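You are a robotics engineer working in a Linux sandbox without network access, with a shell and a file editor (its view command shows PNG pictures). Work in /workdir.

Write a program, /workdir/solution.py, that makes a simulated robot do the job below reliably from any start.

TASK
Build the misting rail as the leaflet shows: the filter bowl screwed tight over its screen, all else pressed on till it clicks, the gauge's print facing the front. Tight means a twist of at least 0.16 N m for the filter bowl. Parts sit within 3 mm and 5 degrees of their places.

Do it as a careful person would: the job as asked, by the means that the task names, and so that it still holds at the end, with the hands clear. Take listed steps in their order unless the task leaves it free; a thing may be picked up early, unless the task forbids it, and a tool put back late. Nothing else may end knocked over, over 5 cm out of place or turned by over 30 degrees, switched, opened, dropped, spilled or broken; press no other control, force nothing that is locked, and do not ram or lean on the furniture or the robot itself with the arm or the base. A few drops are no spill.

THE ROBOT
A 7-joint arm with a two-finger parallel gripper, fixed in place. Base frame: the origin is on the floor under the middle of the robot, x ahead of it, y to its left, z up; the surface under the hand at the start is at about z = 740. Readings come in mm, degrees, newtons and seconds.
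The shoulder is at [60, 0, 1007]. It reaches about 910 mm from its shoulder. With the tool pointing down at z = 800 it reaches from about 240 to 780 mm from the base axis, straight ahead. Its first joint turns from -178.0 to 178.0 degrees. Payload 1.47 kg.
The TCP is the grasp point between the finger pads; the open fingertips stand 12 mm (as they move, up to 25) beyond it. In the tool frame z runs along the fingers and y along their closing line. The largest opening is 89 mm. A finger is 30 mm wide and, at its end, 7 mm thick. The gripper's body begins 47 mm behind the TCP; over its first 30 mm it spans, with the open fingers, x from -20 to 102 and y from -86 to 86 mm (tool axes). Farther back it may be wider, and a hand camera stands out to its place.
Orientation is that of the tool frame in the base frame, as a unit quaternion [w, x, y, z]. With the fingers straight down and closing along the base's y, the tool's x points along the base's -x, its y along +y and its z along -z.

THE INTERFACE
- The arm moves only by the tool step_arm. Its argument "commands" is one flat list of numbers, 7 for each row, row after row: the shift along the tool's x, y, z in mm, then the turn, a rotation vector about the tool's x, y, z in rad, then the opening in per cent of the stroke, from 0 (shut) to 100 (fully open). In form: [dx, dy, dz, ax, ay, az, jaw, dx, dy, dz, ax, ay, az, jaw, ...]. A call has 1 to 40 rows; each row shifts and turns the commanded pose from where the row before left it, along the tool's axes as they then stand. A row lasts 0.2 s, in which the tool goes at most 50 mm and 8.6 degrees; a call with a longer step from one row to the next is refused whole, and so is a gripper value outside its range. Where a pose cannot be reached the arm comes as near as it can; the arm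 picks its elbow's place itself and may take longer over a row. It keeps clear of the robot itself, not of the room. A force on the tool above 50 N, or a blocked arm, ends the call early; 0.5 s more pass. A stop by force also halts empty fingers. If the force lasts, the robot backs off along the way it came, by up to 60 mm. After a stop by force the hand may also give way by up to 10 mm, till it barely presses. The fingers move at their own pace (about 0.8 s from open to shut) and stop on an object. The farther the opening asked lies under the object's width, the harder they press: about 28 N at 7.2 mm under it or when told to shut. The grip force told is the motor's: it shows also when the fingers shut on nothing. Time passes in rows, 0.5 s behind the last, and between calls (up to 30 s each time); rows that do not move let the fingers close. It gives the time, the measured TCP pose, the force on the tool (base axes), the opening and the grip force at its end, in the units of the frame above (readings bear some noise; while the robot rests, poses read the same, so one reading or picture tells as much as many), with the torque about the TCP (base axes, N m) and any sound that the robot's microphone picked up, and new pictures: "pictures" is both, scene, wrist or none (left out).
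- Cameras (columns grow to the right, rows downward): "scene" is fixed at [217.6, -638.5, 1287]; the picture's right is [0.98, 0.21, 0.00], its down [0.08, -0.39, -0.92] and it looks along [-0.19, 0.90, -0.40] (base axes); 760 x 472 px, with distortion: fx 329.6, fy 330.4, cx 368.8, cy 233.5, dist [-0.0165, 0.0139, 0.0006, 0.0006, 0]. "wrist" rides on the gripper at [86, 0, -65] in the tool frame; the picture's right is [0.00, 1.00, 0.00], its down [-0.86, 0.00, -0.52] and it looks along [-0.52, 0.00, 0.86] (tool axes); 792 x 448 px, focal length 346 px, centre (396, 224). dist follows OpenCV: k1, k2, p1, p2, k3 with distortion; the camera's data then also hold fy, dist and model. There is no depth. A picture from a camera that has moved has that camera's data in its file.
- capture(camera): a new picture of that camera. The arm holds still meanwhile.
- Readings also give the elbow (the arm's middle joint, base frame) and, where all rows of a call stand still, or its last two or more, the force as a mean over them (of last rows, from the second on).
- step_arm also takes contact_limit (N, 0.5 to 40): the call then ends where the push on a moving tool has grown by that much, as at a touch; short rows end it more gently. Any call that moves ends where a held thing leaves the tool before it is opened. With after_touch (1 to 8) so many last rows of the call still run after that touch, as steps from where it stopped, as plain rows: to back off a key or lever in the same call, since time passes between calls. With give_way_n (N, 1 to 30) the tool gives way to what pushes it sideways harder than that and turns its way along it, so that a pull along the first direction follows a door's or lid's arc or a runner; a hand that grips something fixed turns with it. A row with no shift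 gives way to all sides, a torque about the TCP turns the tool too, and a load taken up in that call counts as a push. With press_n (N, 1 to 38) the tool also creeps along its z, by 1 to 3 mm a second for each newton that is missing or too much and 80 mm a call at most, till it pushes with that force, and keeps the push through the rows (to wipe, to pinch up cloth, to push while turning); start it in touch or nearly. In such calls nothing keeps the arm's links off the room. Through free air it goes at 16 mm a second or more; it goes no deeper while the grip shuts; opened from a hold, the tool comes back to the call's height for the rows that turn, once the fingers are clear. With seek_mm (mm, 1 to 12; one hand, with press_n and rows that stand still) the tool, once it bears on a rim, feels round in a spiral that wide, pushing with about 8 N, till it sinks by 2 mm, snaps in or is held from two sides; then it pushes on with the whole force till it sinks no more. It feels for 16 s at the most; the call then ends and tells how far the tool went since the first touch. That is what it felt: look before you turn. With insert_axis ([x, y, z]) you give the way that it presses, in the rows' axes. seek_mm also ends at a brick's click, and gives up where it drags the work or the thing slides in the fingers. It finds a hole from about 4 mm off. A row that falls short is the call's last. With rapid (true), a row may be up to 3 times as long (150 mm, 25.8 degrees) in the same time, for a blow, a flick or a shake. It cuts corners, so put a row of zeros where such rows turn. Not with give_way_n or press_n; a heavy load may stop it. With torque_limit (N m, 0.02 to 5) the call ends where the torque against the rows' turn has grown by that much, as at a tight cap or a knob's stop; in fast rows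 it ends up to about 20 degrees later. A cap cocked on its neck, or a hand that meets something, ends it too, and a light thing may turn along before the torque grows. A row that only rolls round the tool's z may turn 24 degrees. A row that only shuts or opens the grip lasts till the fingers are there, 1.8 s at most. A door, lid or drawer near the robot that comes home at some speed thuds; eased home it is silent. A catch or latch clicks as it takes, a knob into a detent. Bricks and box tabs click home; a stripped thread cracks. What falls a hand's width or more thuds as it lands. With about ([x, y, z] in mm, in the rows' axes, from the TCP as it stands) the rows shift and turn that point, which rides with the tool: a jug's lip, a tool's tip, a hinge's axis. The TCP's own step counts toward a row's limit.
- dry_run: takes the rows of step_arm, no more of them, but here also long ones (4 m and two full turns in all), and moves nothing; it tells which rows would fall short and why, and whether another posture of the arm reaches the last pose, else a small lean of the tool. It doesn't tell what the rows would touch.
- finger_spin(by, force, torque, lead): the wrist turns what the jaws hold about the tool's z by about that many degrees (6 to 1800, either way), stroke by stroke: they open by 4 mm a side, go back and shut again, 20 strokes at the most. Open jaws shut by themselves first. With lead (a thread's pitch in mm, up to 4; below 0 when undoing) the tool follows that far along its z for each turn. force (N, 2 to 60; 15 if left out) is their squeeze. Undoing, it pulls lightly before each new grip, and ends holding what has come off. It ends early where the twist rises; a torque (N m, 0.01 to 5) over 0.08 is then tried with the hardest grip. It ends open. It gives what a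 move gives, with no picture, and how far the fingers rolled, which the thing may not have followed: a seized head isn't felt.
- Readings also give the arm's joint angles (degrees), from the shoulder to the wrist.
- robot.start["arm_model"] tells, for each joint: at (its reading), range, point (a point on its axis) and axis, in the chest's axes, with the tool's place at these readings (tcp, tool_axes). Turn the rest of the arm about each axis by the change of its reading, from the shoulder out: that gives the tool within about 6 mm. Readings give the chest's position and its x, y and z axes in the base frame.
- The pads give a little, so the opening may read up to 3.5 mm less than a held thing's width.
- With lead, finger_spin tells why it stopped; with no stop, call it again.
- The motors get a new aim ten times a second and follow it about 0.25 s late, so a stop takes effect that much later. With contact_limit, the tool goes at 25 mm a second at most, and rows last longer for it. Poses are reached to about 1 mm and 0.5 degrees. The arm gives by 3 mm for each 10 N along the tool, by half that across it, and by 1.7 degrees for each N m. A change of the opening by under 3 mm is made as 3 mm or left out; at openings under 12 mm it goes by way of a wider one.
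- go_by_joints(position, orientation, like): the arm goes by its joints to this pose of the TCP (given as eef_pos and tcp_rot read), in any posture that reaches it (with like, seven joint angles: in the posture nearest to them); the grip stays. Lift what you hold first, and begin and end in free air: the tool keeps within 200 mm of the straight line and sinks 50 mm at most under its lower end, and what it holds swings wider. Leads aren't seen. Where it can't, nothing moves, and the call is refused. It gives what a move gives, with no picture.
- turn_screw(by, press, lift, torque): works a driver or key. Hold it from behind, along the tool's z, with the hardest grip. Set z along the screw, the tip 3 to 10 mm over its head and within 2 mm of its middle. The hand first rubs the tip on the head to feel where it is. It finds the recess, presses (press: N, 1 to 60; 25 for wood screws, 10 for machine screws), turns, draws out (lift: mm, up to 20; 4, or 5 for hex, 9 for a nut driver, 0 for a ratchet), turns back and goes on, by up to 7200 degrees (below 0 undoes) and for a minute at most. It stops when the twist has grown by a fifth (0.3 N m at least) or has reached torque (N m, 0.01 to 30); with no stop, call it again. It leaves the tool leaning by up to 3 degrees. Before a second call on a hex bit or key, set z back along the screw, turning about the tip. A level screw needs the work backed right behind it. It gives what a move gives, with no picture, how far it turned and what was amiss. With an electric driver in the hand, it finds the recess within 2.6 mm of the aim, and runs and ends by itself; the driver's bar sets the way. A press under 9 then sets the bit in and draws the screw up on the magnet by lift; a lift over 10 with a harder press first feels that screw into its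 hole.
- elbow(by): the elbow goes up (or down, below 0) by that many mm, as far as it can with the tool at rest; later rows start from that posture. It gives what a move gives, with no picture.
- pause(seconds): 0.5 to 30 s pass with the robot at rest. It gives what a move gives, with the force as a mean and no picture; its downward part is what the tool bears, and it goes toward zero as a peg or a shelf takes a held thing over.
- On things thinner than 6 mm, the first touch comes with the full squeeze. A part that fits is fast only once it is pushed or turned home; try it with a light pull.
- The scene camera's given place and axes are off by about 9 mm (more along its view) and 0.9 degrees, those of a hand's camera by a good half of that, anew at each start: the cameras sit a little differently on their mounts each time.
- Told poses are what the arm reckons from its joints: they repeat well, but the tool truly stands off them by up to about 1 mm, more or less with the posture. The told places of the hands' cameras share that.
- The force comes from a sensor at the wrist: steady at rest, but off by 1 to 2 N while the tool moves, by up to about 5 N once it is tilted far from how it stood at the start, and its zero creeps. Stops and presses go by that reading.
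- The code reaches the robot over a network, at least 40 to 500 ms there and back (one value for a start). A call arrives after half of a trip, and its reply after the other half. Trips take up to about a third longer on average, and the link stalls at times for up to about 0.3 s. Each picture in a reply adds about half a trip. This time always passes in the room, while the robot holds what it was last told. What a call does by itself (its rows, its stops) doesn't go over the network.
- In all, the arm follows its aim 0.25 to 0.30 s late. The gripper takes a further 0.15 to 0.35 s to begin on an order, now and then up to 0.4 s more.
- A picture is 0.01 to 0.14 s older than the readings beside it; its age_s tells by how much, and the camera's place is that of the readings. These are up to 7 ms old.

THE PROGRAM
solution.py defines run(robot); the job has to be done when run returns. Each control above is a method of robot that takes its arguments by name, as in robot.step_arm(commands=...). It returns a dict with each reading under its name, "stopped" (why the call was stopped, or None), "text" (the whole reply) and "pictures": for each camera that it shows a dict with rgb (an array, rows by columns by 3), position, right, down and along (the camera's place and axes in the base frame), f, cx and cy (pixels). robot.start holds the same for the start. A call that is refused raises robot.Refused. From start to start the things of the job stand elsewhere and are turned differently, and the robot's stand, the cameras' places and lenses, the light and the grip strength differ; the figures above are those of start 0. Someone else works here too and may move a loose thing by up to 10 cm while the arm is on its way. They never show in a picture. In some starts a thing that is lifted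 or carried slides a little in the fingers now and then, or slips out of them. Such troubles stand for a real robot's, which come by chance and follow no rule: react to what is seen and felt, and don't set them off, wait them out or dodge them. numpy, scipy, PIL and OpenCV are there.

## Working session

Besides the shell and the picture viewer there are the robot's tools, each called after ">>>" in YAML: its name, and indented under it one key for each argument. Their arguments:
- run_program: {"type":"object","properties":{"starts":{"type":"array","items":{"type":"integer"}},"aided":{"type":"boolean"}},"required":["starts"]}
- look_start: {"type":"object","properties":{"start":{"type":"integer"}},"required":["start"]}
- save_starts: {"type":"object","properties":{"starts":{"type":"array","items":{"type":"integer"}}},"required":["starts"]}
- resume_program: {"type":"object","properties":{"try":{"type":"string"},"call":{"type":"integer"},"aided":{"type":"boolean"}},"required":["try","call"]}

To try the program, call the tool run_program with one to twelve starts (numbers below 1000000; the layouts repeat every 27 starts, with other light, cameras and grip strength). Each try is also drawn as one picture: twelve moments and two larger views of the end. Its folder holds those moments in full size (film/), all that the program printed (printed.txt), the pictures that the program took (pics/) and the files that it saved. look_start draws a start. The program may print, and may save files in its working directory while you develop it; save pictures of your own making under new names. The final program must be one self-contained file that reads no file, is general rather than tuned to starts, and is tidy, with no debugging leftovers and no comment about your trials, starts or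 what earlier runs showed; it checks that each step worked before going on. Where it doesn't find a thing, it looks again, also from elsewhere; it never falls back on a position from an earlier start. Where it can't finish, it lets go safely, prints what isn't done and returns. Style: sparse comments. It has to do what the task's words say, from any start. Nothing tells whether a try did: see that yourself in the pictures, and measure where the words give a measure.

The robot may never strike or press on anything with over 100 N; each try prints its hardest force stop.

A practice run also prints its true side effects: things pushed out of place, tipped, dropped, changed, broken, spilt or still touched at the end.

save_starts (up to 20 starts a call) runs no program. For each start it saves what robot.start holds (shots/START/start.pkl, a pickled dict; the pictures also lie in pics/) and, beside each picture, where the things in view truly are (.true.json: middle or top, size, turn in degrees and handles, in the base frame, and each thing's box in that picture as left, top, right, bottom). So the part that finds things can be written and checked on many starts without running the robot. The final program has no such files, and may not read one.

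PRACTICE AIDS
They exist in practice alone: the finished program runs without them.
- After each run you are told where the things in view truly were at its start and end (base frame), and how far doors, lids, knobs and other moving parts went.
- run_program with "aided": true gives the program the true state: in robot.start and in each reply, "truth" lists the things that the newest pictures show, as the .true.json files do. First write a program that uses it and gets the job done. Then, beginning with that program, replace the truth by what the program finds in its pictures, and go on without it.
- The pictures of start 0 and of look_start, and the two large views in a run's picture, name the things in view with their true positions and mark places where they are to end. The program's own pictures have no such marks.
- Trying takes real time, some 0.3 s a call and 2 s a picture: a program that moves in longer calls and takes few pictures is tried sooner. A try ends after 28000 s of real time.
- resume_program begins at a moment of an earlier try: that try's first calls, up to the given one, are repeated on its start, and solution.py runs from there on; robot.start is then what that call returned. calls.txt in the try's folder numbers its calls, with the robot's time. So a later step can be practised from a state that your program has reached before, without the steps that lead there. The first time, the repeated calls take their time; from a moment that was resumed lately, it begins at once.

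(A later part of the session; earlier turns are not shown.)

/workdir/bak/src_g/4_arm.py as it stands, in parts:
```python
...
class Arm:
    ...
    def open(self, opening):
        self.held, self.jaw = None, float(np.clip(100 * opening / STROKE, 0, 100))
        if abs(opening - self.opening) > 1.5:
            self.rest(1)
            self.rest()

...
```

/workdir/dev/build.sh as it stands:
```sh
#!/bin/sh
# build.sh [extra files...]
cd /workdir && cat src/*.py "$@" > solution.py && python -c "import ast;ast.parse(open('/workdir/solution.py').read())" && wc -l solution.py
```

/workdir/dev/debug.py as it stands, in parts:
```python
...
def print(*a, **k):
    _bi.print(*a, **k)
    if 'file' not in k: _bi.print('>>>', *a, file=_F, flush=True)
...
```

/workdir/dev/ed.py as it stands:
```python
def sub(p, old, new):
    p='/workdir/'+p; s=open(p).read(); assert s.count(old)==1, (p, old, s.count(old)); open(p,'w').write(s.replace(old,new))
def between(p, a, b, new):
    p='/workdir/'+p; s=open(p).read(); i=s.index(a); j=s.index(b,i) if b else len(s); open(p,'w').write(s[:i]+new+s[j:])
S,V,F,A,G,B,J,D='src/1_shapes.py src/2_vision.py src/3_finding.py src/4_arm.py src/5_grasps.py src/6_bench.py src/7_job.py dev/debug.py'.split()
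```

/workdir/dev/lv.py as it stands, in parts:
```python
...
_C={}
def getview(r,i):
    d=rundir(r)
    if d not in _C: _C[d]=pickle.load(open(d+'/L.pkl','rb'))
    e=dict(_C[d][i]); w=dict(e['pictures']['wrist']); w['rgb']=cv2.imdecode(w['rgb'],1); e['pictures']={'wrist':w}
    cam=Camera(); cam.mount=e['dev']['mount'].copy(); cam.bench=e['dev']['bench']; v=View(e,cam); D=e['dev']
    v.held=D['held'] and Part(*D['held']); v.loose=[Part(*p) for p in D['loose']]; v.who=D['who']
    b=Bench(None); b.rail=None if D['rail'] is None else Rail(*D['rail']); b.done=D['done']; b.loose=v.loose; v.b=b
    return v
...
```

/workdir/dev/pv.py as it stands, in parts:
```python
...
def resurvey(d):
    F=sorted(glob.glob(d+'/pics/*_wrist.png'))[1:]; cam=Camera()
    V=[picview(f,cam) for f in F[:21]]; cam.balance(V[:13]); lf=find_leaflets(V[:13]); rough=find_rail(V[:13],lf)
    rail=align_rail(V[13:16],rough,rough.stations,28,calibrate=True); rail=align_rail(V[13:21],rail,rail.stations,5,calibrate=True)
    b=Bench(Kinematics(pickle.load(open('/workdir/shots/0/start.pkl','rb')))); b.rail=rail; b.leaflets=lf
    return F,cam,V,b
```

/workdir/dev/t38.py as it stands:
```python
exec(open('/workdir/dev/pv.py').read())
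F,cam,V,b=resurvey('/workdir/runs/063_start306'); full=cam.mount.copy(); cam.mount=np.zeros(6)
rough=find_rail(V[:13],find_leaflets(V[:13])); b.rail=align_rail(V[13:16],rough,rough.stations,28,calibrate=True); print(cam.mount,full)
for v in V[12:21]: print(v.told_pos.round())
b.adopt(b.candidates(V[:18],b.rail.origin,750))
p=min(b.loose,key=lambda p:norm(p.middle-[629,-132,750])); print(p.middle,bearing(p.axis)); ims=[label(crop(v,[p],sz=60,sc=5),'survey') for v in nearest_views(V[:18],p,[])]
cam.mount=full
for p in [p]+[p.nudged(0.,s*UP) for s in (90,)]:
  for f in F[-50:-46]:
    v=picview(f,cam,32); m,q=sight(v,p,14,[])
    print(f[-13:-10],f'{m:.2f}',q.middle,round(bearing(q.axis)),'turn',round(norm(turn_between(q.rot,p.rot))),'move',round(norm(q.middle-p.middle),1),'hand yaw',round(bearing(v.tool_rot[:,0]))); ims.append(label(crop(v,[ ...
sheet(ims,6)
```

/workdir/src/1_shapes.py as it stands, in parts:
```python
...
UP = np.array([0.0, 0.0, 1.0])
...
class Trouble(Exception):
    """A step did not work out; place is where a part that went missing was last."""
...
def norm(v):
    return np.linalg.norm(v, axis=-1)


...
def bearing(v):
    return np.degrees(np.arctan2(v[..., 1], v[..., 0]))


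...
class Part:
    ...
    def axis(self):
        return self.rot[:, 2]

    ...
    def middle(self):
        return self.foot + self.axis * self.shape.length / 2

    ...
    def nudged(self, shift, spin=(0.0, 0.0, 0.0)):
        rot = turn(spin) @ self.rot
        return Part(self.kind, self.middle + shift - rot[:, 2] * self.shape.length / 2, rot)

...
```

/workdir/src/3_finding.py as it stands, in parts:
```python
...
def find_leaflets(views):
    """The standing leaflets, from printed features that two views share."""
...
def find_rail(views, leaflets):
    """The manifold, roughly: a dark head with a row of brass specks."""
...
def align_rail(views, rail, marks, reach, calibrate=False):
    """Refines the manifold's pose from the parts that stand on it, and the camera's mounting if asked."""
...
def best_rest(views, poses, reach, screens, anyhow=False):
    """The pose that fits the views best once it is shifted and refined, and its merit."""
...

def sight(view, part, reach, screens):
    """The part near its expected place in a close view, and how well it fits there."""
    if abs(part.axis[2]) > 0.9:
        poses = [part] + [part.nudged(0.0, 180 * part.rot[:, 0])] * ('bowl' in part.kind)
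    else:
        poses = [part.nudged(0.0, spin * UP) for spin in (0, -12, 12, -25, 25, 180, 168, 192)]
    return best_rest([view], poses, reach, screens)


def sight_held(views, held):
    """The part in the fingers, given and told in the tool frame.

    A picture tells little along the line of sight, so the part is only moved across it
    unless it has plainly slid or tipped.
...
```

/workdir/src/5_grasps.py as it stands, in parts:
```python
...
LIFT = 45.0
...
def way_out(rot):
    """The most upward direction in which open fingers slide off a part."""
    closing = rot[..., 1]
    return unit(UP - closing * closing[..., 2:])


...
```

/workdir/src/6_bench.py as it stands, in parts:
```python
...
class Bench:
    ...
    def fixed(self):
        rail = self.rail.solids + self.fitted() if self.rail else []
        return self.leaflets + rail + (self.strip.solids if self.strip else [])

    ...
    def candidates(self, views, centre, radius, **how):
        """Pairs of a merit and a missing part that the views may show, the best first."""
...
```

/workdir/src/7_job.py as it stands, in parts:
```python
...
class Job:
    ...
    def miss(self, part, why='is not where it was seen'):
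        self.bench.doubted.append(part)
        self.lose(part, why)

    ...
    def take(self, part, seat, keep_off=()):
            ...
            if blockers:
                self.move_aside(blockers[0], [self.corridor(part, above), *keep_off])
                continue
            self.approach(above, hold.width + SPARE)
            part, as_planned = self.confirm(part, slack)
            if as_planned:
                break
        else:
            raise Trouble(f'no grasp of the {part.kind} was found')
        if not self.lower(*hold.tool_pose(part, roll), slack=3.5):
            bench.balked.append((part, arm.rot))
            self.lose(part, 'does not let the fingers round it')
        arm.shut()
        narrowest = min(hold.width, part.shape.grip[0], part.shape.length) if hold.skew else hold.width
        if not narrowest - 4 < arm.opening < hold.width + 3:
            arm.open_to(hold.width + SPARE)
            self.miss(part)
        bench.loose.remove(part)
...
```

```bash
cd /workdir && cat dev/debug.py dev/lv.py dev/pv.py dev/t10.py dev/t31.py | head -220; ls runs | tail -50
```

```text
import pickle as _pk, time as _tm, traceback as _tb
np.set_printoptions(precision=1, suppress=True, linewidth=200)
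_LOG, _J = [], []
_F = open('log.txt', 'w')
def _say(*a): print(f"[{_J[0].arm.clock:.0f}]", *a, flush=True, file=_F)
import builtins as _bi
def print(*a, **k):
    _bi.print(*a, **k)
    if 'file' not in k: _bi.print('>>>', *a, file=_F, flush=True)
def _fmt(x):
    if isinstance(x, Part): return f"{x.kind}@{x.foot.round(1)}" + ('' if x.axis[2] > .9999 else f"/{x.axis.round(2).tolist()}")
    if isinstance(x, Hold): return f"hold({'skew ' if x.skew else ''}{x.lean:.0f},w{x.width:.0f},c{x.cost:.1f})"
    if isinstance(x, (tuple, list)): return '(' + ' '.join(_fmt(y) for y in x) + ')'
    if isinstance(x, np.ndarray): return str(x.round(1)) if x.ndim == 1 and len(x) < 4 else '.'
    if isinstance(x, (float, np.floating)): return f"{x:.2f}"
    return str(x) if isinstance(x, (int, str, bool, np.bool_)) or x is None else '.'
_note = Arm.note
def _n(self, reply):
    self.clock = reply['clock']
    if _J and (reply.get('heard') or (reply.get('stopped') and 'changed by as much' not in reply['stopped'])): _say('   !', reply.get('heard'), reply.get('stopped'))
    if _J and self.held and reply['gripper_width'] < self.held_width - 6:
        _say('  LOST', self.held.kind, 'from', self.pos, 'at', np.array(reply['eef_pos']), [f.name for f in _tb.extract_stack()[-8:-1]], reply['text'][-300:].replace('\n', ' | '))
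    return _note(self, reply)
Arm.note = _n
_rest = Arm.rest
def _r(self, rows=2, **o):
    reply = _rest(self, rows, **o)
    if o.get('pictures'):
        e = {k: v for k, v in reply.items() if k != 'text'}; e['pictures'] = {'wrist': dict(reply['pictures']['wrist'])}
        e['pictures']['wrist']['rgb'] = cv2.imencode('.png', reply['pictures']['wrist']['rgb'])[1]
        h = self.held; b = _J[0].bench
        e['dev'] = dict(held=h and (h.kind, h.foot, h.rot), mount=self.camera.mount.copy(), bench=self.camera.bench, done=b.done, rail=b.rail and b.rail.pose,
                        loose=[(p.kind, p.foot, p.rot) for p in b.loose], who=[f.name for f in _tb.extract_stack()[-7:-1]])
        _LOG.append(e); self.npic = len(_LOG) - 1
        if h and reply.get('truth'):
            w = h.carried(self.pos, self.rot); T = reply['truth']; T = T['things'] if isinstance(T, dict) else T
            T = [t for t in T if t['name'] == h.kind]
            if T:
                t = min(T, key=lambda t: norm(np.array(t['centre']) - w.middle)); d = np.array(t['centre']) - w.middle
                _say(f"  TRUTH #{self.npic} {h.kind} d(tool) {d @ self.rot} dz {d[2]:.1f} tilt {t['tilt']} (thought {np.degrees(np.arccos(np.clip(w.axis[2], -1, 1))):.0f}) lean {Hold(h, 0).lean:.0f}")
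    return reply
Arm.rest = _r
def _trace(cls, name, args=True, after=None):
    f = getattr(cls, name) if cls else globals()[name]
    def g(*a, **k):
        t = _tm.process_time(); r = f(*a, **k); t = _tm.process_time() - t
        _say(name, _fmt(a[1:] if cls else a) if args else '', '->', _fmt(r), after(*a) if after else '', f"{t:.0f}s" if t > 2 else ''); return r
    setattr(cls, name, g) if cls else globals().__setitem__(name, g)
_trace(Job, 'survey', after=lambda j: f"rail {j.bench.rail.pose} mount {j.arm.camera.mount} lf {len(j.bench.leaflets)//2} spots {len(j.bench.spots)} missing {j.bench.missing()}")
_trace(Bench, 'plan'); _trace(Bench, 'plan_drag'); _trace(Job, 'touch'); _trace(Bench, 'plan_slide'); _trace(Job, 'locate_rail', after=lambda j: j.bench.rail.pose)
_trace(Bench, 'adopt', False, after=lambda b, *a: b.missing()); _trace(Job, 'examine', after=lambda *a: f'#{_J[0].arm.npic}')
_trace(None, 'sight', False, after=lambda *a: f"#{_J[0].arm.npic}")
_sh = sight_held
def sight_held(views, held):
    r = _sh(views, held); view = views[0]
    _say(f"  held #{_J[0].arm.npic} n{len(views)} m{rate([view], r.carried(view.tool_pos, view.tool_rot)):.2f} dmid(tool) {r.middle - held.middle} tip {Hold(r, 0).lean - Hold(held, 0).lean:.1f}"); return r
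_rd = read_dial
def read_dial(views, g, **k):
    r = _rd(views, g, **k); _say(f"  dial {bearing(r.rot[:, 0]):.1f} (was {bearing(g.rot[:, 0]):.1f})"); return r
_trace(Job, 'sight_support', False); _trace(Job, 'press_on_top', False); _trace(Job, 'screw_tight', False, after=lambda j, *a: j.arm.pos[2] - LIFT)
_trace(Job, 'set_down', False, after=lambda j, *a: _fmt(j.bench.loose[-1]))
_shut = Arm.shut
def _s(self): _shut(self); _say('  shut', self.opening)
Arm.shut = _s
_feel = Arm.feel
def _f(self, pos, *a, **k):
    r = _feel(self, pos, *a, **k)
    if r or norm(self.pos - pos) > 1.5 or self.held: _say('  feel', r, 'left', self.pos - pos, 'F', self.force)
    return r
Arm.feel = _f
_bear = Arm.bear
def _b(self, force, zero, *a):
    p, t = self.pos, self.clock; _bear(self, force, zero, *a)
    _say(f'  bear {force}: moved', self.pos - p, 'F', self.force - zero, f'{self.clock - t:.0f}s')
Arm.bear = _b
_trace(Job, 'caught', False, after=lambda j, *a: f"z {j.arm.held.carried(j.arm.pos, j.arm.rot).foot[2]:.1f}"); _trace(Job, 'put_back')
_seat = Job.seat_held
def _sd(self, seat, *a):
    r = _seat(self, seat, *a); self.aimed = seat; return r
Job.seat_held = _sd
_lg = Job.let_go
def _l(self, zero):
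    a = self.arm; _bear(a, .5, zero)
    if getattr(self, 'aimed', None) and a.held:
        d = a.held.carried(a.pos, a.rot).foot - self.aimed.foot; lv = np.cross(a.rot[:, 1], UP)
        _say(f"  LANDED {a.held.kind} lean {Hold(a.held, 0).lean:.0f} err x {d @ lv:.1f} y {d @ a.rot[:, 1]:.1f} z {d[2]:.1f}"); self.aimed = None
    _lg(self, zero)
Job.let_go = _l
_call = Arm.call
def _c(self, control, **a):
    z = self.pos[2]; r = _call(self, control, **a)
    if control == 'finger_spin': _say('  spin', a, f'z {z:.1f} -> {self.pos[2]:.1f}', {k: v for k, v in r.items() if k not in ('text', 'joint angles', 'chest axes', 'chest position', 'elbow', 'eef_pos', 'tcp_rot', 'truth', 'pictures', 'clock')})
    return r
Arm.call = _c
_ph = Job.press_home
def _p(self, zero, force, depth):
    _say(f'  press from depth allowance {depth:.1f}'); return _ph(self, zero, force, depth)
Job.press_home = _p
_gl = Arm.glide
def _g(self, pos, rot=None, stride=15.0):
    return _gl(self, pos, rot, stride)
Arm.glide = _g
_init = Job.__init__
class _R:
    def __init__(s, robot): s._r = robot; s.n = 0
    def __getattr__(s, name):
        f = getattr(s._r, name)
        if name in ('start', 'Refused'): return f
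        def g(**k):
            s.n += 1
            if s.n > 2500: raise KeyboardInterrupt
            try: return f(**k)
            except s._r.Refused as e:
                _say('  refusal', name, str(e)[:300], _J[0].arm.joints, np.array(k.get('like', 0))); raise
        return g
def _i(self, robot): _init(self, _R(robot)); _J[:] = [self]; _LOG.clear()
Job.__init__ = _i
_run = run
def run(robot):
    try: _run(robot)
    except BaseException: print(_tb.format_exc())
    finally:
        _pk.dump(_LOG, open('L.pkl', 'wb')); _say('END done', _J[0].bench.done, 'cpu', round(_tm.process_time()))
exec(open('/workdir/dev/env.py').read())
def rundir(r): return sorted(glob.glob(f'/workdir/runs/*{r}'))[-1]
_C={}
def getview(r,i):
    d=rundir(r)
    if d not in _C: _C[d]=pickle.load(open(d+'/L.pkl','rb'))
    e=dict(_C[d][i]); w=dict(e['pictures']['wrist']); w['rgb']=cv2.imdecode(w['rgb'],1); e['pictures']={'wrist':w}
    cam=Camera(); cam.mount=e['dev']['mount'].copy(); cam.bench=e['dev']['bench']; v=View(e,cam); D=e['dev']
    v.held=D['held'] and Part(*D['held']); v.loose=[Part(*p) for p in D['loose']]; v.who=D['who']
    b=Bench(None); b.rail=None if D['rail'] is None else Rail(*D['rail']); b.done=D['done']; b.loose=v.loose; v.b=b
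    return v
def overlay(v,sc=1.0):
    im=cv2.resize((255*(v.rgb[...,::-1]/255.)**.8).astype(np.uint8),None,fx=sc,fy=sc,interpolation=cv2.INTER_CUBIC)
    P=v.loose+([v.held.carried(v.tool_pos,v.tool_rot)] if v.held else [])+([v.b.top(i) for i in range(7)] if v.b.rail else [])
    for p in P:
        if (p.middle-v.pose()[0])@v.pose()[1][:,2]<30: continue
        for u in (v.project(p.foot+outline(v,p,(),6)[0]@p.rot.T)+.5)*sc-.5: cv2.circle(im,(int(u[0]*8),int(u[1]*8)),6,(0,255,0),-1,cv2.LINE_AA,3)
    return im
if __name__=='__main__':
    r=sys.argv[1]; mode=sys.argv[2]; ims=[]
    for i in map(int,sys.argv[3:]):
        v=getview(r,i)
        ims.append(label(overlay(v,1.6)[:560,353:913].copy() if mode=='c' else overlay(v,.8),f"{i} {v.who[-2]}"))
    sheet(ims,min(len(ims),3))
exec(open('/workdir/dev/env.py').read())
import json
def picview(f,cam,opening=88.8):
    j=json.load(open(f[:-3]+'json')); j['rgb']=cv2.imread(f)[...,::-1].copy()
    R=np.column_stack([j['right'],j['down'],j['along']]); C=np.array([[0,1,0],[-.857,0,-.515],[-.515,0,.857]]).T
    rot=Rotation.from_matrix(R@C.T); pos=np.array(j['position'])-rot.as_matrix()@CAMERA_AT
    return View(dict(pictures={'wrist':j},eef_pos=pos,tcp_rot=np.roll(rot.as_quat(),1),gripper_width=opening),cam)
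def resurvey(d):
    F=sorted(glob.glob(d+'/pics/*_wrist.png'))[1:]; cam=Camera()
    V=[picview(f,cam) for f in F[:21]]; cam.balance(V[:13]); lf=find_leaflets(V[:13]); rough=find_rail(V[:13],lf)
    rail=align_rail(V[13:16],rough,rough.stations,28,calibrate=True); rail=align_rail(V[13:21],rail,rail.stations,5,calibrate=True)
    b=Bench(Kinematics(pickle.load(open('/workdir/shots/0/start.pkl','rb')))); b.rail=rail; b.leaflets=lf
    return F,cam,V,b
exec(open('/workdir/dev/env.py').read())
def mk(e,cam=None):
    e=dict(e); w=dict(e['pictures']['wrist']); w['rgb']=cv2.imdecode(w['rgb'],1); e['pictures']={'wrist':w}
    if cam is None: cam=Camera(); cam.mount=e['dev']['mount'].copy(); cam.bench=e['dev']['bench']
    return View(e,cam)
exec(open('/workdir/dev/t10.py').read())
import re
def survey(d):
    L=pickle.load(open(d+'/L.pkl','rb')); log=open(d+'/log.txt').read()
    n=next(i for i,e in enumerate(L) if e['dev']['loose'])
    e=L[n]; cam=Camera(); cam.mount=e['dev']['mount'].copy(); cam.bench=e['dev']['bench']
    V=[mk(x,cam) for x in L[:n]]; ns=next(i for i,e in enumerate(L) if 'look_at' in e['dev']['who'])
    b=Bench(None); b.rail=Rail(*e['dev']['rail']); b.leaflets=find_leaflets(V[:ns])
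    return b,V,L
if __name__=='__main__':
    b,V,L=survey(sorted(glob.glob('/workdir/runs/*'+sys.argv[1]))[-1])
    C=b.candidates(V,b.rail.origin,750)
    for m,p in C:
        if m>.3: print(f'{m:.2f}',p.kind,p.middle.round(),p.axis.round(2))
    B=[p for m,p in C if 'bowl' in p.kind][:2]; ims=[]
    for p in B:
        vs=nearest_views(V,p,b.blocks())
        for v in (vs+vs+vs+vs)[:4]: ims.append(label(crop(v,[p],sz=100,sc=3),f'{V.index(v)} {match(v,p,1.5)[0]}'[:8]))
    sheet(ims,4)
056_start261
056_start262
056_start263
056_start264
056_start265
057_start266
057_start267
057_start268
057_start269
057_start270
057_start271
057_start272
058_start273
058_start274
058_start275
058_start276
058_start277
058_start278
058_start279
059_start280
059_start281
059_start282
059_start283
059_start284
059_start285
059_start286
060_start287
060_start288
060_start289
060_start290
060_start291
060_start292
060_start293
061_start280
061_start286
061_start291
062_start294
062_start295
062_start296
062_start297
062_start298
062_start299
062_start300
063_start301
063_start302
063_start303
063_start304
063_start305
063_start306
063_start307
```

```bash
cd /workdir && cat > /tmp/e1.py <<'EOF'
exec(open('/workdir/dev/ed.py').read())
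sub(F, "        poses = [part.nudged(0.0, spin * UP) for spin in (0, -12, 12, -25, 25, 180, 168, 192)]\n",
       "        poses = [part.nudged(0.0, spin * UP) for spin in range(0, 360, 15)]\n")
EOF
python3 /tmp/e1.py && dev/build.sh && cat dev/env.py && cat > dev/t39.py <<'EOF'
exec(open('/workdir/dev/lv.py').read().split("if __name__")[0])
import time
def old_sight(view, part, reach, screens):
    poses = [part.nudged(0.0, spin * UP) for spin in (0, -12, 12, -25, 25, 180, 168, 192)]
    return best_rest([view], poses, reach, screens)
rng=np.random.default_rng(0); n=0; bad=0; T=[0,0]
for d in sorted(glob.glob('/workdir/runs/0'+sys.argv[1]+'_*')):
    if not os.path.exists(d+'/L.pkl'): continue
    r=os.path.basename(d); _C.clear(); getview(r,0); L=_C[d]
    for i,e in enumerate(L):
        if 'confirm' not in e['dev']['who']: continue
        v=getview(r,i)
        p=min(v.loose,key=lambda p:norm(p.middle-(v.tool_pos-LIFT*way_out(v.tool_rot))))
        if abs(p.axis[2])>.9: continue
        sc=v.b.fixed()
        t=time.process_time(); m0,a=old_sight(v,p,14,sc); T[0]+=time.process_time()-t
        t=time.process_time(); m1,b=sight(v,p,14,sc); T[1]+=time.process_time()-t
        q=p.nudged(rng.normal(0,2,3)*[1,1,0],rng.uniform(50,130)*rng.choice([-1,1])*UP); m2,c=sight(v,q,14,sc)
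        n+=1
        def df(x,y): return (99,999) if x is None or y is None else (norm(x.middle-y.middle), np.degrees(np.arccos(np.clip(x.axis@y.axis,-1,1))))
        d1,d2=df(a,b),df(a,c)
        if d1[0]>1 or d1[1]>4 or d2[0]>1.5 or d2[1]>5:
            bad+=1; print(r,i,p.kind,f'old {m0:.2f} new {m1:.2f} ({d1[0]:.1f},{d1[1]:.0f}) from wrong {m2:.2f} ({d2[0]:.1f},{d2[1]:.0f})',flush=True)
print(n,bad,np.array(T)/n)
EOF
(python3 dev/t39.py '5[78]' > /tmp/o1.txt 2>&1 &) ; python3 dev/t39.py '[56][902]' > /tmp/o2.txt 2>&1; sleep 5; cat /tmp/o1.txt /tmp/o2.txt
```

```text
2215 solution.py
import glob,pickle,sys,time
for f in sorted(glob.glob('/workdir/src/*.py')): exec(compile(open(f).read(),f,'exec'))
np.set_printoptions(precision=2,suppress=True,linewidth=200)
TR=pickle.load(open('/workdir/sv/truth.pkl','rb'))
def load(s,n=4):
    L=pickle.load(open(f'/workdir/sv/{s}.pkl','rb')); cam=Camera(); V=[View(o,cam) for o in L[:n]]; cam.balance(V); return V
def tpart(t):
    ax=UP if t.get('tilt',0)<45 else heading(t['yaw'])
    return resting(t['name'],np.array(t['centre']),ax,PEG_FOOT if 'riser' in t['name'] and t['centre'][2]>780 else BENCH)
def trail(s):
    m=[t for t in TR[s] if t['name']=='mist manifold'][0]; c=np.array(m['centre'])+3.2*heading(m['yaw']); return Rail(c[0],c[1],m['yaw'])
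def crop(v,parts,centre=None,sz=100,sc=3,pts=None):
    c=v.project(parts[0].middle if centre is None else centre)
    M=np.array([[sc,0,sc*(sz/2-c[0])],[0,sc,sc*(sz/2-c[1])]])
    im=cv2.warpAffine((255*(v.rgb[...,::-1]/255.)**.8).astype(np.uint8),M,(int(sz*sc),int(sz*sc)),flags=cv2.INTER_CUBIC)
    P=[p.foot+outline(v,p)[0]@p.rot.T for p in parts]+([pts] if pts is not None else [])
    for X in P:
        for p in v.project(X)@M[:,:2].T+M[:,2]: cv2.circle(im,(int(p[0]*8),int(p[1]*8)),5,(0,255,0),-1,cv2.LINE_AA,3)
    return im
def sheet(ims,cols,fn='/workdir/pics/m.png'):
    ims=list(ims)
    while len(ims)%cols: ims.append(0*ims[0])
    cv2.imwrite(fn,np.vstack([np.hstack(ims[i:i+cols]) for i in range(0,len(ims),cols)]))
def label(im,t): cv2.putText(im,t,(3,14),0,.45,(0,255,255),1); return im
Traceback (most recent call last):
  File "/workdir/dev/t39.py", line 8, in <module>
    if not os.path.exists(d+'/L.pkl'): continue
           ^^
NameError: name 'os' is not defined. Did you forget to import 'os'?
Traceback (most recent call last):
  File "/workdir/dev/t39.py", line 8, in <module>
    if not os.path.exists(d+'/L.pkl'): continue
           ^^
NameError: name 'os' is not defined. Did you forget to import 'os'?
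```

```bash
cd /workdir && sed -i 's/^import time/import time, os/' dev/t39.py && export OMP_NUM_THREADS=1 && (python3 dev/t39.py '5[78]' > /tmp/o1.txt 2>&1 & python3 dev/t39.py '[56][902]' > /tmp/o2.txt 2>&1; wait); cat /tmp/o1.txt /tmp/o2.txt
```

```text
057_start270 23 filter bowl old 0.16 new 0.16 (0.0,0) from wrong 0.00 (99.0,999)
058_start277 23 filter bowl old 0.51 new 0.51 (0.0,0) from wrong 0.34 (2.0,5)
058_start279 27 filter bowl old 0.53 new 0.53 (0.0,0) from wrong 0.48 (1.8,5)
87 3 [0.22 0.28]
050_start228 32 filter bowl old 0.50 new 0.50 (0.0,0) from wrong 0.33 (16.3,67)
050_start230 50 short riser old 0.61 new 0.61 (0.0,0) from wrong 0.42 (1.9,5)
052_start237 29 filter bowl old 0.52 new 0.41 (1.7,4) from wrong 0.52 (0.0,0)
059_start280 27 filter bowl old 0.54 new 0.54 (0.0,0) from wrong 0.40 (17.9,97)
059_start281 62 blue nozzle old 0.00 new 0.00 (99.0,999) from wrong 0.00 (99.0,999)
059_start282 40 filter bowl old 0.49 new 0.49 (0.0,0) from wrong 0.42 (30.0,110)
059_start283 59 blue nozzle old 0.00 new 0.00 (99.0,999) from wrong 0.00 (99.0,999)
059_start284 25 filter bowl old 0.24 new 0.22 (16.3,1) from wrong 0.24 (18.9,80)
059_start286 48 blue nozzle old 0.00 new 0.00 (99.0,999) from wrong 0.00 (99.0,999)
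060_start290 28 filter bowl old 0.54 new 0.40 (1.4,5) from wrong 0.54 (0.0,0)
060_start291 33 filter bowl old 0.51 new 0.51 (0.0,0) from wrong 0.42 (1.9,5)
060_start292 30 filter bowl old 0.57 new 0.57 (0.0,0) from wrong 0.50 (2.8,0)
060_start293 24 filter bowl old 0.25 new 0.30 (20.4,134) from wrong 0.28 (21.7,141)
226 13 [0.2  0.27]
```

```bash
cd /workdir && cat > /tmp/e1.py <<'EOF'
exec(open('/workdir/dev/ed.py').read())
between(F, "def sight(view, part, reach, screens):", "def sight_held", '''def sight(view, part, reach, screens):
    """The part near its expected place in a close view, and how well it fits there."""
    def turned(spins):
        return best_rest([view], [part.nudged(0.0, spin * UP) for spin in spins], reach, screens)

    if abs(part.axis[2]) > 0.9:
        overturned = [part.nudged(0.0, 180 * part.rot[:, 0])] if 'bowl' in part.kind else []
        return best_rest([view], [part, *overturned], reach, screens)
    likely, other = turned((0, -12, 12, -25, 25, 180, 168, 192)), turned(range(0, 360, 15))
    return other if other[0] > max(likely[0] + 0.07, 0.36) else likely


''')
sub(J, "            raise Trouble(f'no grasp of the {part.kind} was found')\n", "            self.miss(part, 'offers no sure grasp')\n")
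EOF
python3 /tmp/e1.py && dev/build.sh && export OMP_NUM_THREADS=1 && (python3 dev/t39.py '5[78]' > /tmp/o1.txt 2>&1 & python3 dev/t39.py '[56][902]' > /tmp/o2.txt 2>&1; wait); cat /tmp/o1.txt /tmp/o2.txt; python3 dev/t38.py | tail -8
```

```text
2218 solution.py
057_start270 23 filter bowl old 0.16 new 0.16 (0.0,0) from wrong 0.00 (99.0,999)
058_start277 23 filter bowl old 0.51 new 0.51 (0.0,0) from wrong 0.13 (24.3,56)
058_start279 27 filter bowl old 0.53 new 0.53 (0.0,0) from wrong 0.48 (1.8,5)
87 3 [0.19 0.4 ]
050_start228 32 filter bowl old 0.50 new 0.50 (0.0,0) from wrong 0.38 (30.3,114)
050_start230 50 short riser old 0.61 new 0.61 (0.0,0) from wrong 0.42 (1.9,5)
059_start280 27 filter bowl old 0.54 new 0.54 (0.0,0) from wrong 0.37 (15.0,87)
059_start281 62 blue nozzle old 0.00 new 0.00 (99.0,999) from wrong 0.00 (99.0,999)
059_start282 40 filter bowl old 0.49 new 0.49 (0.0,0) from wrong 0.42 (30.0,110)
059_start283 59 blue nozzle old 0.00 new 0.00 (99.0,999) from wrong 0.00 (99.0,999)
059_start284 25 filter bowl old 0.24 new 0.24 (0.0,0) from wrong 0.00 (99.0,999)
059_start286 48 blue nozzle old 0.00 new 0.00 (99.0,999) from wrong 0.00 (99.0,999)
060_start291 33 filter bowl old 0.51 new 0.51 (0.0,0) from wrong 0.42 (1.9,5)
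060_start292 30 filter bowl old 0.57 new 0.57 (0.0,0) from wrong 0.50 (2.8,0)
060_start293 24 filter bowl old 0.25 new 0.25 (0.0,0) from wrong 0.28 (10.4,91)
226 11 [0.19 0.38]
484 0.61 [ 629.34 -133.56  750.  ] -157 turn 86 move 2.6 hand yaw -73
487 0.72 [ 628.25 -133.23  750.  ] -162 turn 5 move 1.1 hand yaw 113
489 0.64 [ 628.98 -133.21  750.  ] -161 turn 1 move 0.7 hand yaw -63
491 0.75 [ 628.83 -133.32  750.  ] -160 turn 1 move 0.2 hand yaw 119
484 0.62 [ 629.25 -133.66  750.  ] -161 turn 179 move 2.6 hand yaw -73
487 0.73 [ 628.28 -133.26  750.  ] -162 turn 1 move 1.1 hand yaw 113
489 0.63 [ 628.98 -133.19  750.  ] -161 turn 1 move 0.7 hand yaw -63
491 0.74 [ 628.85 -133.33  750.  ] -160 turn 1 move 0.2 hand yaw 119
```

```bash
cd /workdir && cat src/4_arm.py src/5_grasps.py
```

```text
CAMERA_AT = np.array([86.0, 0.0, -65.0])
STROKE = 88.8
# How far the first joint may turn towards the mast behind the arm.
MAST = 104.0


def tool_frame(yaw, lean=0.0):
    """Fingers down with the camera on the side of yaw; lean swings the fingers to that side."""
    return np.column_stack([heading(yaw), heading(yaw - 90), -UP]) @ turn([0.0, lean, 0.0])


def hand_spheres(opening, width=None):
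    """Spheres (x, y, z, radius) around the hand, while it goes from an opening to a width."""
    tip, half = fingertip(opening if width is None else width), opening / 2
    spheres = [(-44, 0, -108, 29), (92, 0, -81, 31), (55, 0, -110, 20), (0, 0, -72, 31), (0, 0, -195, 54)]
    for side in (-1, 1):
        spheres += [(x, side * (half + y), tip, 0) for x in (-15, 15) for y in (0, 7)]
        spheres += [(x, side * (half + 3.5), tip - 3.5, 3.5) for x in (-11.5, -4, 4, 11.5)]
        spheres += [(x * (15.5 - r), side * (half + r), tip - back, r)
                    for back, r in ((11, 4.5), (21, 6), (33, 7.5)) for x in (-1, 0, 1)]
        spheres += [(x, side * (half + 13), tip - 49, 13) for x in (-5, 5)]
        spheres += [(0, side * (44 + 0.27 * opening), tip - 70, 22), (0, side * 28, -72, 31),
                    (0, side * 22, -108, 38), (0, side * 12, -150, 47)]
    return np.array(spheres, float)


class Kinematics:
    """The arm's model, for many postures at once."""

    def __init__(self, start):
        model, chest = start['arm_model'], np.array(start['chest position'])
        self.zero, self.limits = np.array(model['at']), np.array(model['range'])
        self.points, self.axes = np.array(model['point']) + chest, unit(np.array(model['axis']))
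        self.tcp, self.tool = np.array(model['tcp']) + chest, np.array(model['tool_axes']).T
        self.shoulder = self.points[1]

    def forward(self, joints):
        """The tool's place and frame, and each joint's place and axis."""
        rot, shift = np.tile(np.eye(3), (len(joints), 1, 1)), np.zeros((len(joints), 3))
        points, axes = [], []
        for angle, point, axis in zip(np.radians(joints - self.zero).T, self.points, self.axes):
            points.append(rot @ point + shift)
            axes.append(rot @ axis)
            cross = np.cross(np.eye(3), axis)
            angle = angle[:, None, None]
            rot = rot @ (np.eye(3) + np.sin(angle) * cross + (1 - np.cos(angle)) * (cross @ cross))
            shift = points[-1] - rot @ point
        return rot @ self.tcp + shift, rot @ self.tool, np.stack(points, 1), np.stack(axes, 1)

    def natural(self, pos, rot):
        """Elbow-up postures from which to look for these poses."""
        joints = np.tile([0.0, 15, 0, 95, 0, 70, 0], (len(pos), 1))
        around = bearing(pos - 200 * rot[:, :, 2] - self.shoulder)
        joints[:, 0], joints[:, 2] = np.minimum(around, MAST), np.maximum(around - MAST, 0)
        left = self.forward(joints)[1].transpose(0, 2, 1) @ rot
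        joints[:, 6] = np.degrees(np.arctan2(left[:, 1, 0] - left[:, 0, 1], left[:, 0, 0] + left[:, 1, 1]))
        return joints

    def solve(self, pos, rot, near=None):
        """Postures for the poses, and what each costs in comfort (inf if out of reach)."""
        joints = self.natural(pos, rot) if near is None else np.array(np.broadcast_to(near, (len(pos), 7)))
        solved, busy = np.zeros(len(pos), bool), np.arange(len(pos))
        for _ in range(30):
            if not len(busy):
                break
            at, facing, points, axes = self.forward(joints[busy])
            error = np.hstack([(pos[busy] - at) / 300,
                               Rotation.from_matrix(rot[busy] @ facing.transpose(0, 2, 1)).as_rotvec()])
            slope = np.concatenate([np.cross(axes, at[:, None] - points) / 300, axes], 2)
            slope[joints[busy, 0] >= MAST, 0] = 0
            step = (slope @ np.linalg.solve(slope.transpose(0, 2, 1) @ slope + 5e-4 * np.eye(6),
                                            error[..., None]))[..., 0]
            step *= np.minimum(1, 0.35 / np.maximum(np.abs(step).max(1), 1e-9))[:, None]
            joints[busy] = np.clip(joints[busy] + np.degrees(step), *self.limits.T)
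            joints[:, 0] = np.minimum(joints[:, 0], MAST)
            done = norm(error) < 5e-4
            solved[busy[done]] = True
            busy = busy[~done]
        wrist = self.forward(joints)[2][:, 5] - self.shoulder
        room = np.minimum(joints - self.limits[:, 0], self.limits[:, 1] - joints).min(1)
        solved &= (room > 6) & (norm(wrist) < 645) & (norm(wrist[:, :2]) > 140)
        solved &= (norm((pos - self.shoulder)[:, :2]) > 220) & (joints[:, 5] < 117)
        cost = (np.maximum(30 - room, 0) / 12 + np.maximum(norm(wrist) - 615, 0) / 20
                + (joints[:, 4] / 75) ** 2 + (joints[:, 2] / 60) ** 2 + np.maximum(joints[:, 5] - 100, 0) / 10)
        return joints, np.where(solved, cost, np.inf)

    def spheres(self, joints, hand):
        """Centres and radii of spheres around the forearm, the wrist and the hand."""
        pos, rot, points, axes = self.forward(joints)
        wrist, across = points[:, 5], axes[:, 5]
        back = axes[:, 4] * np.sign(((points[:, 3] - wrist) * axes[:, 4]).sum(1))[:, None]
        links = [(wrist + side * across, 48) for side in (-70, -25, 25, 70)]
        links += [(wrist + up * back + side * across, 52) for up in (70, 140) for side in (-45, 45)]
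        links += [(wrist + 230 * back, 65), (points[:, 3], 80), (pos - 247 * rot[:, :, 2], 54)]
        centres = np.concatenate([placed(hand, pos, rot), np.stack([at for at, _ in links], 1)], 1)
        return centres, np.r_[hand[:, 3], [radius for _, radius in links]]

    def gaps(self, joints, hand, solids):
        """The least gap from the arm and the given hand spheres to the solids and the bench."""
        centres, radii = self.spheres(joints, hand)
        return np.minimum(clearance(centres, radii, solids), (centres[..., 2] - radii).min(1) - BENCH)

    def reach_down(self, height):
        """How far from the shoulder the tool can point straight down at this height."""
        radii = np.arange(500.0, 800.0, 2.0)
        pos = [*self.shoulder[:2], height] + radii[:, None] * heading(0.0)
        return radii[np.isfinite(self.solve(pos, np.tile(tool_frame(0.0), (len(pos), 1, 1)))[1])].max()

    def radius(self, points):
        return norm((points - self.shoulder)[..., :2])


class Arm:
    """Moves the robot and keeps its latest readings; held is the gripped part in the tool frame."""

    def __init__(self, robot):
        self.robot, self.kin, self.camera = robot, Kinematics(robot.start), Camera()
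        self.held, self.held_width, self.clicks = None, 0.0, 0
        self.note(robot.start)
        self.jaw = min(100.0, 100 * self.opening / STROKE)

    def note(self, reply):
        self.pos, self.rot = np.array(reply['eef_pos'], float), quaternion_frame(reply['tcp_rot'])
        self.joints, self.opening = np.array(reply['joint angles'], float), reply['gripper_width']
        self.force = np.array(reply.get('mean force', reply['ft_force']), float)
        self.clicks += any(word in str(reply.get('heard')) for word in ('snap', 'click'))
        if self.held and self.opening < self.held_width - 6:
            kind, self.held = self.held.kind, None
            raise Trouble(f'the {kind} left the fingers', self.pos)
        return reply

    def call(self, control, **arguments):
        try:
            return self.note(getattr(self.robot, control)(**arguments))
        except self.robot.Refused as refusal:
            raise Trouble(f'{control} was refused: {refusal}') from None

    def check(self, reply):
        if reply['stopped']:
            self.rest()
            raise Trouble(reply['stopped'])

    def send(self, rows, **options):
        return self.call('step_arm', commands=[float(value) for row in rows for value in (*row, self.jaw)], **options)

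    def rest(self, rows=2, **options):
        return self.send(np.zeros((rows, 6)), **options)

    def look(self):
        return View(self.rest(pictures='wrist'), self.camera)

    def open_to(self, opening):
        self.held, self.jaw = None, float(np.clip(100 * opening / STROKE, 0, 100))
        if abs(opening - self.opening) > 1.5:
            self.rest(1)
            self.rest()

    def shut(self):
        self.open_to(0.0)

    def rows_to(self, pos, rot, stride):
        shift, spin = pos - self.pos, turn_between(self.rot, rot)
        count = int(min(36, max(norm(shift) / stride, norm(spin) / 6) + 1))
        return [(*(shift @ self.rot @ turn(spin * i / count) / count), *np.radians(spin / count))
                for i in range(count)]

    def glide(self, pos, rot=None, stride=15.0):
        """Goes straight to the pose through free air."""
        rows = self.rows_to(pos, self.rot if rot is None else rot, stride)
        self.check(self.send(rows + [np.zeros(6)] * 3))

    def home_in(self, pos, rot):
        """Glides to the pose and takes out what error is left."""
        for _ in range(3):
            self.glide(pos, rot)
            if norm(pos - self.pos) < 0.3:
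                break

    def feel(self, pos, limit=4.0, stride=4.0):
        """Goes towards pos and stops at a touch; tells whether there was one."""
        reply = self.send(self.rows_to(pos, self.rot, stride), contact_limit=limit)
        self.rest()
        return bool(reply['stopped'])

    def nudge(self, shift):
        self.send([(*(shift @ self.rot), 0, 0, 0), np.zeros(6), np.zeros(6)])

    def hemmed_in(self, way, zero):
        """Whether something stops the tool within a few mm when it goes that way."""
        for steps in range(1, 4):
            self.nudge(1.2 * way)
            stopped = (zero - self.force) @ way > 2
            if stopped:
                break
        self.nudge(-1.2 * steps * way)
        return stopped

    def bear(self, force, zero, until=lambda: False):
        """Goes up or down, giving way sideways, till the tool bears down with that force."""
        for _ in range(25):
            push = self.force - zero
            if until() or (abs(push[2] - force) < 1.2 and norm(push[:2]) < 2.5):
                break
            self.nudge(np.clip([0.35, 0.35, 0.8] * (push - force * UP), (-2.5, -2.5, -3), (2.5, 2.5, 10)))

    def spheres(self):
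        hand = hand_spheres(self.opening)
        return np.vstack([hand, part_spheres(self.held)]) if self.held else hand

    def raised(self, joints):
        """Postures above this one, some of them drawn in as well."""
        pos, rot = self.kin.forward(joints[None])[:2]
        inward = -heading(bearing(pos[0] - self.kin.shoulder))
        moves = np.array([up * UP + back * inward for up, back in
                          ((40, 0), (90, 0), (160, 0), (50, 50), (110, 70), (190, 110), (290, 180), (290, 40))])
        found, cost = self.kin.solve(pos + moves, np.repeat(rot, len(moves), 0), joints)
        return list(found[np.isfinite(cost)])

    def route(self, goal, solids):
        """Postures to pass so that turning the joints evenly keeps clear of everything."""
        spheres, stops = self.spheres(), [self.joints, goal]
        ends = self.kin.forward(np.array(stops))[0]
        end_gaps = self.kin.gaps(np.array(stops), spheres, solids)
        firsts, lasts = self.raised(self.joints), self.raised(goal)
        stops += firsts + lasts

        @functools.cache
        def is_clear(first, last, widening):
            """The gap asked for widens with the distance from the route's ends."""
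            a, b = stops[first], stops[last]
            path = np.linspace(a, b, int(np.abs((b - a) * [2, 2, 1, 2, 1, 1, 0.6]).max() / 2) + 3)
            away = norm(self.kin.forward(path)[0][:, None] - ends)
            needed = (np.minimum(0.6 * end_gaps, end_gaps - 1) + widening * away).min(1)
            return (self.kin.gaps(path, spheres, solids) >= np.minimum(needed, 10 + 40 * widening)).all()

        outs = [()] + [(i,) for i in range(2, 2 + len(firsts))]
        ins = [()] + [(i,) for i in range(2 + len(firsts), len(stops))]
        ways = [(0, *a, *b, 1) for a in outs for b in ins]
        ways.sort(key=lambda way: sum(10 + norm(stops[i] - stops[j]) for i, j in zip(way, way[1:])))
        for widening, way in itertools.product((0.3, 0.1), ways):
            if all(is_clear(*leg, widening) for leg in zip(way, way[1:])):
                return [stops[i] for i in way[1:]]
        raise Trouble('no clear way for the arm')

    def stages(self, start, goal, halvings=3):
        """The postures on the way to the goal, in halves where the tool would stray far from a line."""
        joints = np.linspace(start, goal, 15)
        path = self.kin.forward(joints)[0]
        stray = norm(path - np.linspace(path[0], path[-1], 15)).max()
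        if halvings and (stray > 120 or path[:, 2].min() < min(path[0, 2], path[-1, 2]) - 25):
            return self.stages(start, joints[7], halvings - 1) + self.stages(joints[7], goal, halvings - 1)
        return [joints]

    def swing(self, goal):
        for joints in self.stages(self.joints, goal):
            path, rots = self.kin.forward(joints)[:2]
            orientation = np.roll(Rotation.from_matrix(rots[-1]).as_quat(), 1)
            try:
                self.check(self.note(self.robot.go_by_joints(
                    position=path[-1].tolist(), orientation=orientation.tolist(), like=joints[-1].tolist())))
            except self.robot.Refused:
                for pos, rot in zip(path[2::2], rots[2::2]):
                    self.glide(pos, rot, stride=30)
            if norm(self.pos - path[-1]) > 20:
                raise Trouble('the arm fell short')

    def travel(self, goal, solids):
        for stop in self.route(goal, solids):
            self.swing(stop)

    def viewpoints(self, target, distance, solids):
        """Postures from which the camera sees the target, their comfort costs and their tool frames."""
        rots = np.array([tool_frame(yaw, lean) for yaw in range(0, 360, 15) for lean in (-20, 0, 20, 40, 60)])
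        sight = rots @ turn([0.0, -24.0, 0.0])[:, 2]
        pos = target - distance * sight - rots @ CAMERA_AT
        joints, cost = self.kin.solve(pos, rots)
        cost[self.kin.gaps(joints, self.spheres(), solids) < 20] = np.inf
        line = target - sight[:, None] * np.arange(50, distance, 10.0)[:, None]
        cost += 3 * (clearance(line, np.full(line.shape[1], 14.0), solids) < 0)
        good = np.isfinite(cost)
        return joints[good], cost[good], rots[good], sight[good]


ROLLS = turn(np.arange(0.0, 360.0, 10.0)[:, None] * UP)
SPARE = 12.0
LIFT = 45.0


class Hold:
    """A way to have a part in the fingers; part is given in the tool frame."""

    def __init__(self, part, width, cost=0.0):
        self.part, self.width, self.cost = part, width, cost
        self.skew = abs(part.axis[1]) > 0.3
        self.lean = np.degrees(np.arctan2(part.axis[0], -part.axis[2]))

    def tool_pose(self, part, roll):
        rot = part.rot @ roll @ self.part.rot.T
        return part.foot - rot @ self.part.foot, rot


@functools.cache
def holds(kind, far=False):
    """For each lean the firmest hold, and shallower ones that keep the fingers off the bench.

    far adds holds at the very fingertips, for a part at the edge of the arm's reach.
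    """
    shape = SHAPES[kind]
    width, low, high = shape.grip
    tip, found = fingertip(width), []
    corners = np.array([[-15, 0, tip], [15, 0, tip]])
    spots = np.array([(x, 0, tip - depth) for x in range(-14, 15) for depth in range(-20, 28)])
    for lean in range(-180, 180, 15):
        rot = turn([0.0, 180.0 - lean, 0.0])
        axis, side = rot[:, 2], rot[:, 0] * np.sign(rot[2, 0])
        feet = spots - axis * (low + high) / 2
        line = feet[:, None] + np.linspace(low, high, 21)[:, None] * axis
        inside = np.minimum(15 - np.abs(line[..., 0]), np.minimum(tip - line[..., 2], line[..., 2] - tip + 34))
        contact = np.clip(inside / 4, 0, 1).mean(1) * (high - low)
        cost = 12 / np.maximum(contact, 0.1) + norm(spots - [0, 0, tip - 10]) / 20
        top = feet[:, 2] + min(z * axis[2] - r * abs(axis[0]) for r, z in shape.profile)
        cost[(top < -38) | (contact < 4)] = np.inf
        along, across = ((corners - feet[:, None]) @ direction for direction in (axis, side))
        past_end = -along.min(1) if axis[2] < 0 else along.max(1) - shape.length
        past_side = across.max(1) - shape.radius
        picks = set()
        for end_room, side_room, outward in itertools.product((-99, 2.5), (-99, 2.5, 6), (0, 0.12 * far, 0.25 * far)):
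            allowed = np.where((past_end <= -end_room) & (past_side <= -side_room), cost, np.inf)
            if np.isfinite(allowed.min()):
                picks.add(np.argmin(allowed - outward * spots[:, 2]))
        found += [Hold(Part(kind, feet[i], rot), width, cost[i]) for i in sorted(picks)]
    return found + ([] if 'riser' in kind else skew_holds(kind))


def skew_holds(kind):
    """Holds across the ends or corners of a lying part, good only to fetch it nearer."""
    shape, found = SHAPES[kind], []
    for lean, skew in itertools.product(range(-45, 61, 15), np.arange(22.5, 360, 22.5)):
        level, up = turn([0.0, -lean, 0.0])[:, 0], -turn([0.0, -lean, 0.0])[:, 2]
        along, across, _ = heading(skew)
        axis = along * level + [0, across, 0]
        width = shape.length * abs(across) + 2 * shape.radius * abs(along)
        corner = np.array([-15 * np.sign(lean), 0, fingertip(min(width, 2 * shape.radius))])
        rise = min(shape.radius - 2.5, 12)
        reach = np.clip(rise / np.tan(np.radians(max(abs(lean), 1))), 0, 30) - rise * np.tan(np.radians(abs(lean)))
        middle = corner + rise * up + np.sign(lean) * reach / 2 * level
        if skew != 180:
            part = Part(kind, middle - axis * shape.length / 2, np.column_stack([np.cross(up, axis), up, axis]))
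            found.append(Hold(part, width, 5 if abs(along) < 0.1 or abs(across) < 0.5 else 7))
    return found


def touch_hold(kind, lean, x, cost, spin=0.0):
    """The shut fingers on a point, which meets their end x mm from its middle."""
    return Hold(Part(kind, [x, 0, fingertip(0)], turn([0.0, 180.0 - lean, 0.0]) @ turn(spin * UP)), 0.0, cost)


def way_out(rot):
    """The most upward direction in which open fingers slide off a part."""
    closing = rot[..., 1]
    return unit(UP - closing * closing[..., 2:])


def crowding(gap, blocked):
    return np.where(gap > 1, 4 * (np.maximum(14 - gap, 0) / 12) ** 2, blocked)


def grasp_costs(kin, part, ways, obstacles, rolls=ROLLS):
    """For each hold and roll about the part's axis: a cost, and the posture just above the grasp.

    obstacles are pairs of a solid and the cost of being blocked by it.
    """
    poses = [hold.tool_pose(part, rolls) for hold in ways]
    hands = [hand_spheres(hold.width + SPARE, hold.width) for hold in ways]
    centres, radii = np.concatenate([placed(hand, *pose) for hand, pose in zip(hands, poses)]), hands[0][:, 3]
    pos, rot = (np.concatenate(column) for column in zip(*poses))
    floor = (centres[..., 2] - radii - np.minimum(radii / 4, 8)).min(1) - BENCH
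    sideways = np.repeat([0.03 if hold.skew else 0.5 for hold in ways], len(rolls))
    left = np.flatnonzero((floor > 1.5) & (np.abs(rot[:, 2, 1]) < sideways))
    cost, above = np.full(len(pos), np.inf), np.zeros((len(pos), 7))
    joints, cost[left] = kin.solve(pos[left], rot[left])
    joints, left = joints[np.isfinite(cost[left])], left[np.isfinite(cost[left])]
    if len(left):
        out = way_out(rot[left])
        above[left], strain = kin.solve(pos[left] + LIFT * out, rot[left], joints)
        cost[left] = np.maximum(cost[left], strain)
        links, link_radii = kin.spheres(joints, hands[0][:0])
        cost[left[(links[..., 2] - link_radii).min(1) < BENCH + 10]] = np.inf
        for solid, blocked in obstacles:
            gaps = [clearance(centres[left] + rise * out[:, None], radii, [solid], 14)
                    for rise in np.linspace(0, LIFT, 4)]
            cost[left] += crowding(np.min([*gaps, clearance(links, link_radii + 6, [solid], 14)], 0), blocked)
    return cost.reshape(len(ways), -1), above.reshape(len(ways), -1, 7)


def fitting_cost(hold):
    """What counts against fitting a part in this hold; the bowl is screwed on straight from above."""
    if hold.skew or abs(hold.lean) > (3 if 'bowl' in hold.part.kind else 100):
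        return np.inf
    return abs(hold.lean) / 45 + 3 * (hold.lean < -25) + 6 * (hold.lean < -50)
```

```bash
cd /workdir && cat > /tmp/t40.py <<'EOF'
exec(open('/workdir/dev/pv.py').read())
F,cam,V,b=resurvey('/workdir/runs/063_start306'); full=cam.mount.copy(); cam.mount=np.zeros(6)
rough=find_rail(V[:13],find_leaflets(V[:13])); r1=align_rail(V[13:16],rough,rough.stations,28,calibrate=True); first=cam.mount.copy(); print(first,full)
r2=b.rail
for m,r,vs in ((first,r1,V[:18]),(full,r2,V[:18]),(full,r2,V[:21])):
    cam.mount=m; b.rail=r; b.loose=[]; t=time.process_time()
    C=b.candidates(vs,b.rail.origin,750); print(round(time.process_time()-t),'s')
    for mm,p in C:
        if mm>.36: print(f'  {mm:.2f}',p.kind,p.middle.round(1),round(bearing(p.axis)) if abs(p.axis[2])<.5 else '')
EOF
python3 /tmp/t40.py; cat runs/0[456]*/log.txt | grep '>>> Setback' | sed 's/the [a-z]* \(screen\|bowl\|wheel\|gauge\|riser\|nozzle\)/X/' | cut -c1-90 | sort | uniq -c | sort -rn
```

```text
[-6.5  -7.79  3.29 -0.16 -0.15  0.52] [-6.94 -8.45  3.7  -0.29 -0.09  0.31]
15 s
  0.81 pressure gauge [644.6 377.  755. ] 
  0.77 valve wheel [698.8 506.6 753. ] 
  0.67 filter screen [558.7 481.3 757. ] 
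  0.67 long riser [529.9 280.8 808.5] 
  0.67 blue nozzle [508.  -96.5 750. ] -120
  0.66 long riser [534.3 237.  808.5] 
  0.65 blue nozzle [493.3 -42.  750. ] -140
  0.57 orange nozzle [569.5 -48.  750. ] -15
  0.55 short riser [539.1 194.2 788.5] 
  0.54 short riser [543.5 150.2 788.5] 
  0.52 filter bowl [773.4 438.7 759.3] -173
  0.43 orange nozzle [ 631.5 -135.   750. ] -70
  0.38 filter bowl [530.9 756.9 767. ] 
  0.37 filter screen [792.9 448.7 757. ] 
16 s
  0.82 pressure gauge [643.9 377.3 755. ] 
  0.77 valve wheel [697.6 505.7 753. ] 
  0.68 filter screen [557.9 481.2 757. ] 
  0.67 long riser [529.6 281.  808.5] 
  0.67 blue nozzle [508.7 -96.8 750. ] -120
  0.66 long riser [534.3 237.3 808.5] 
  0.65 blue nozzle [493.8 -42.6 750. ] -138
  0.57 orange nozzle [569.9 -48.5 750. ] -15
  0.55 short riser [539.1 193.7 788.5] 
  0.54 short riser [543.7 149.9 788.5] 
  0.52 filter bowl [772.4 437.7 759.3] -172
  0.43 orange nozzle [ 627.8 -133.1  750. ] -159
  0.38 filter bowl [530.  756.8 767. ] 
17 s
  0.81 pressure gauge [644.4 377.6 755. ] 
  0.77 valve wheel [697.6 505.7 753. ] 
  0.68 filter screen [557.9 481.2 757. ] 
  0.67 long riser [529.6 281.  808.5] 
  0.67 blue nozzle [493.8 -42.6 750. ] -140
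  0.67 blue nozzle [508.7 -96.8 750. ] -120
  0.66 long riser [534.3 237.3 808.5] 
  0.58 orange nozzle [569.9 -48.6 750. ] -16
  0.55 short riser [539.1 193.7 788.5] 
  0.54 short riser [543.7 149.9 788.5] 
  0.52 filter bowl [772.4 437.7 759.3] -172
  0.43 orange nozzle [ 627.8 -133.1  750. ] -159
  0.38 filter bowl [530.  756.8 767. ] 
     65 >>> Setback: X is not where it was seen.
     40 >>> Setback: X was not found.
     31 >>> Setback: TEST dropped X.
     28 >>> Setback: X had to be dragged clear.
     24 >>> Setback: TEST end.
     21 >>> Setback: X left the fingers.
     20 >>> Setback: X cannot be taken where it was seen.
     10 >>> Setback: the manifold cannot be gripped.
      5 >>> Setback: there is no way to take X.
      4 >>> Setback: X does not go onto its place.
      3 >>> Setback: no grip was found in which to fit the part.
      1 >>> Setback: the place on the manifold cannot be seen.
      1 >>> Setback: the manifold was not found.
      1 >>> Setback: no grasp of X was found.
      1 >>> Setback: no clear way for the arm.
      1 >>> Setback: X did not go home.
```

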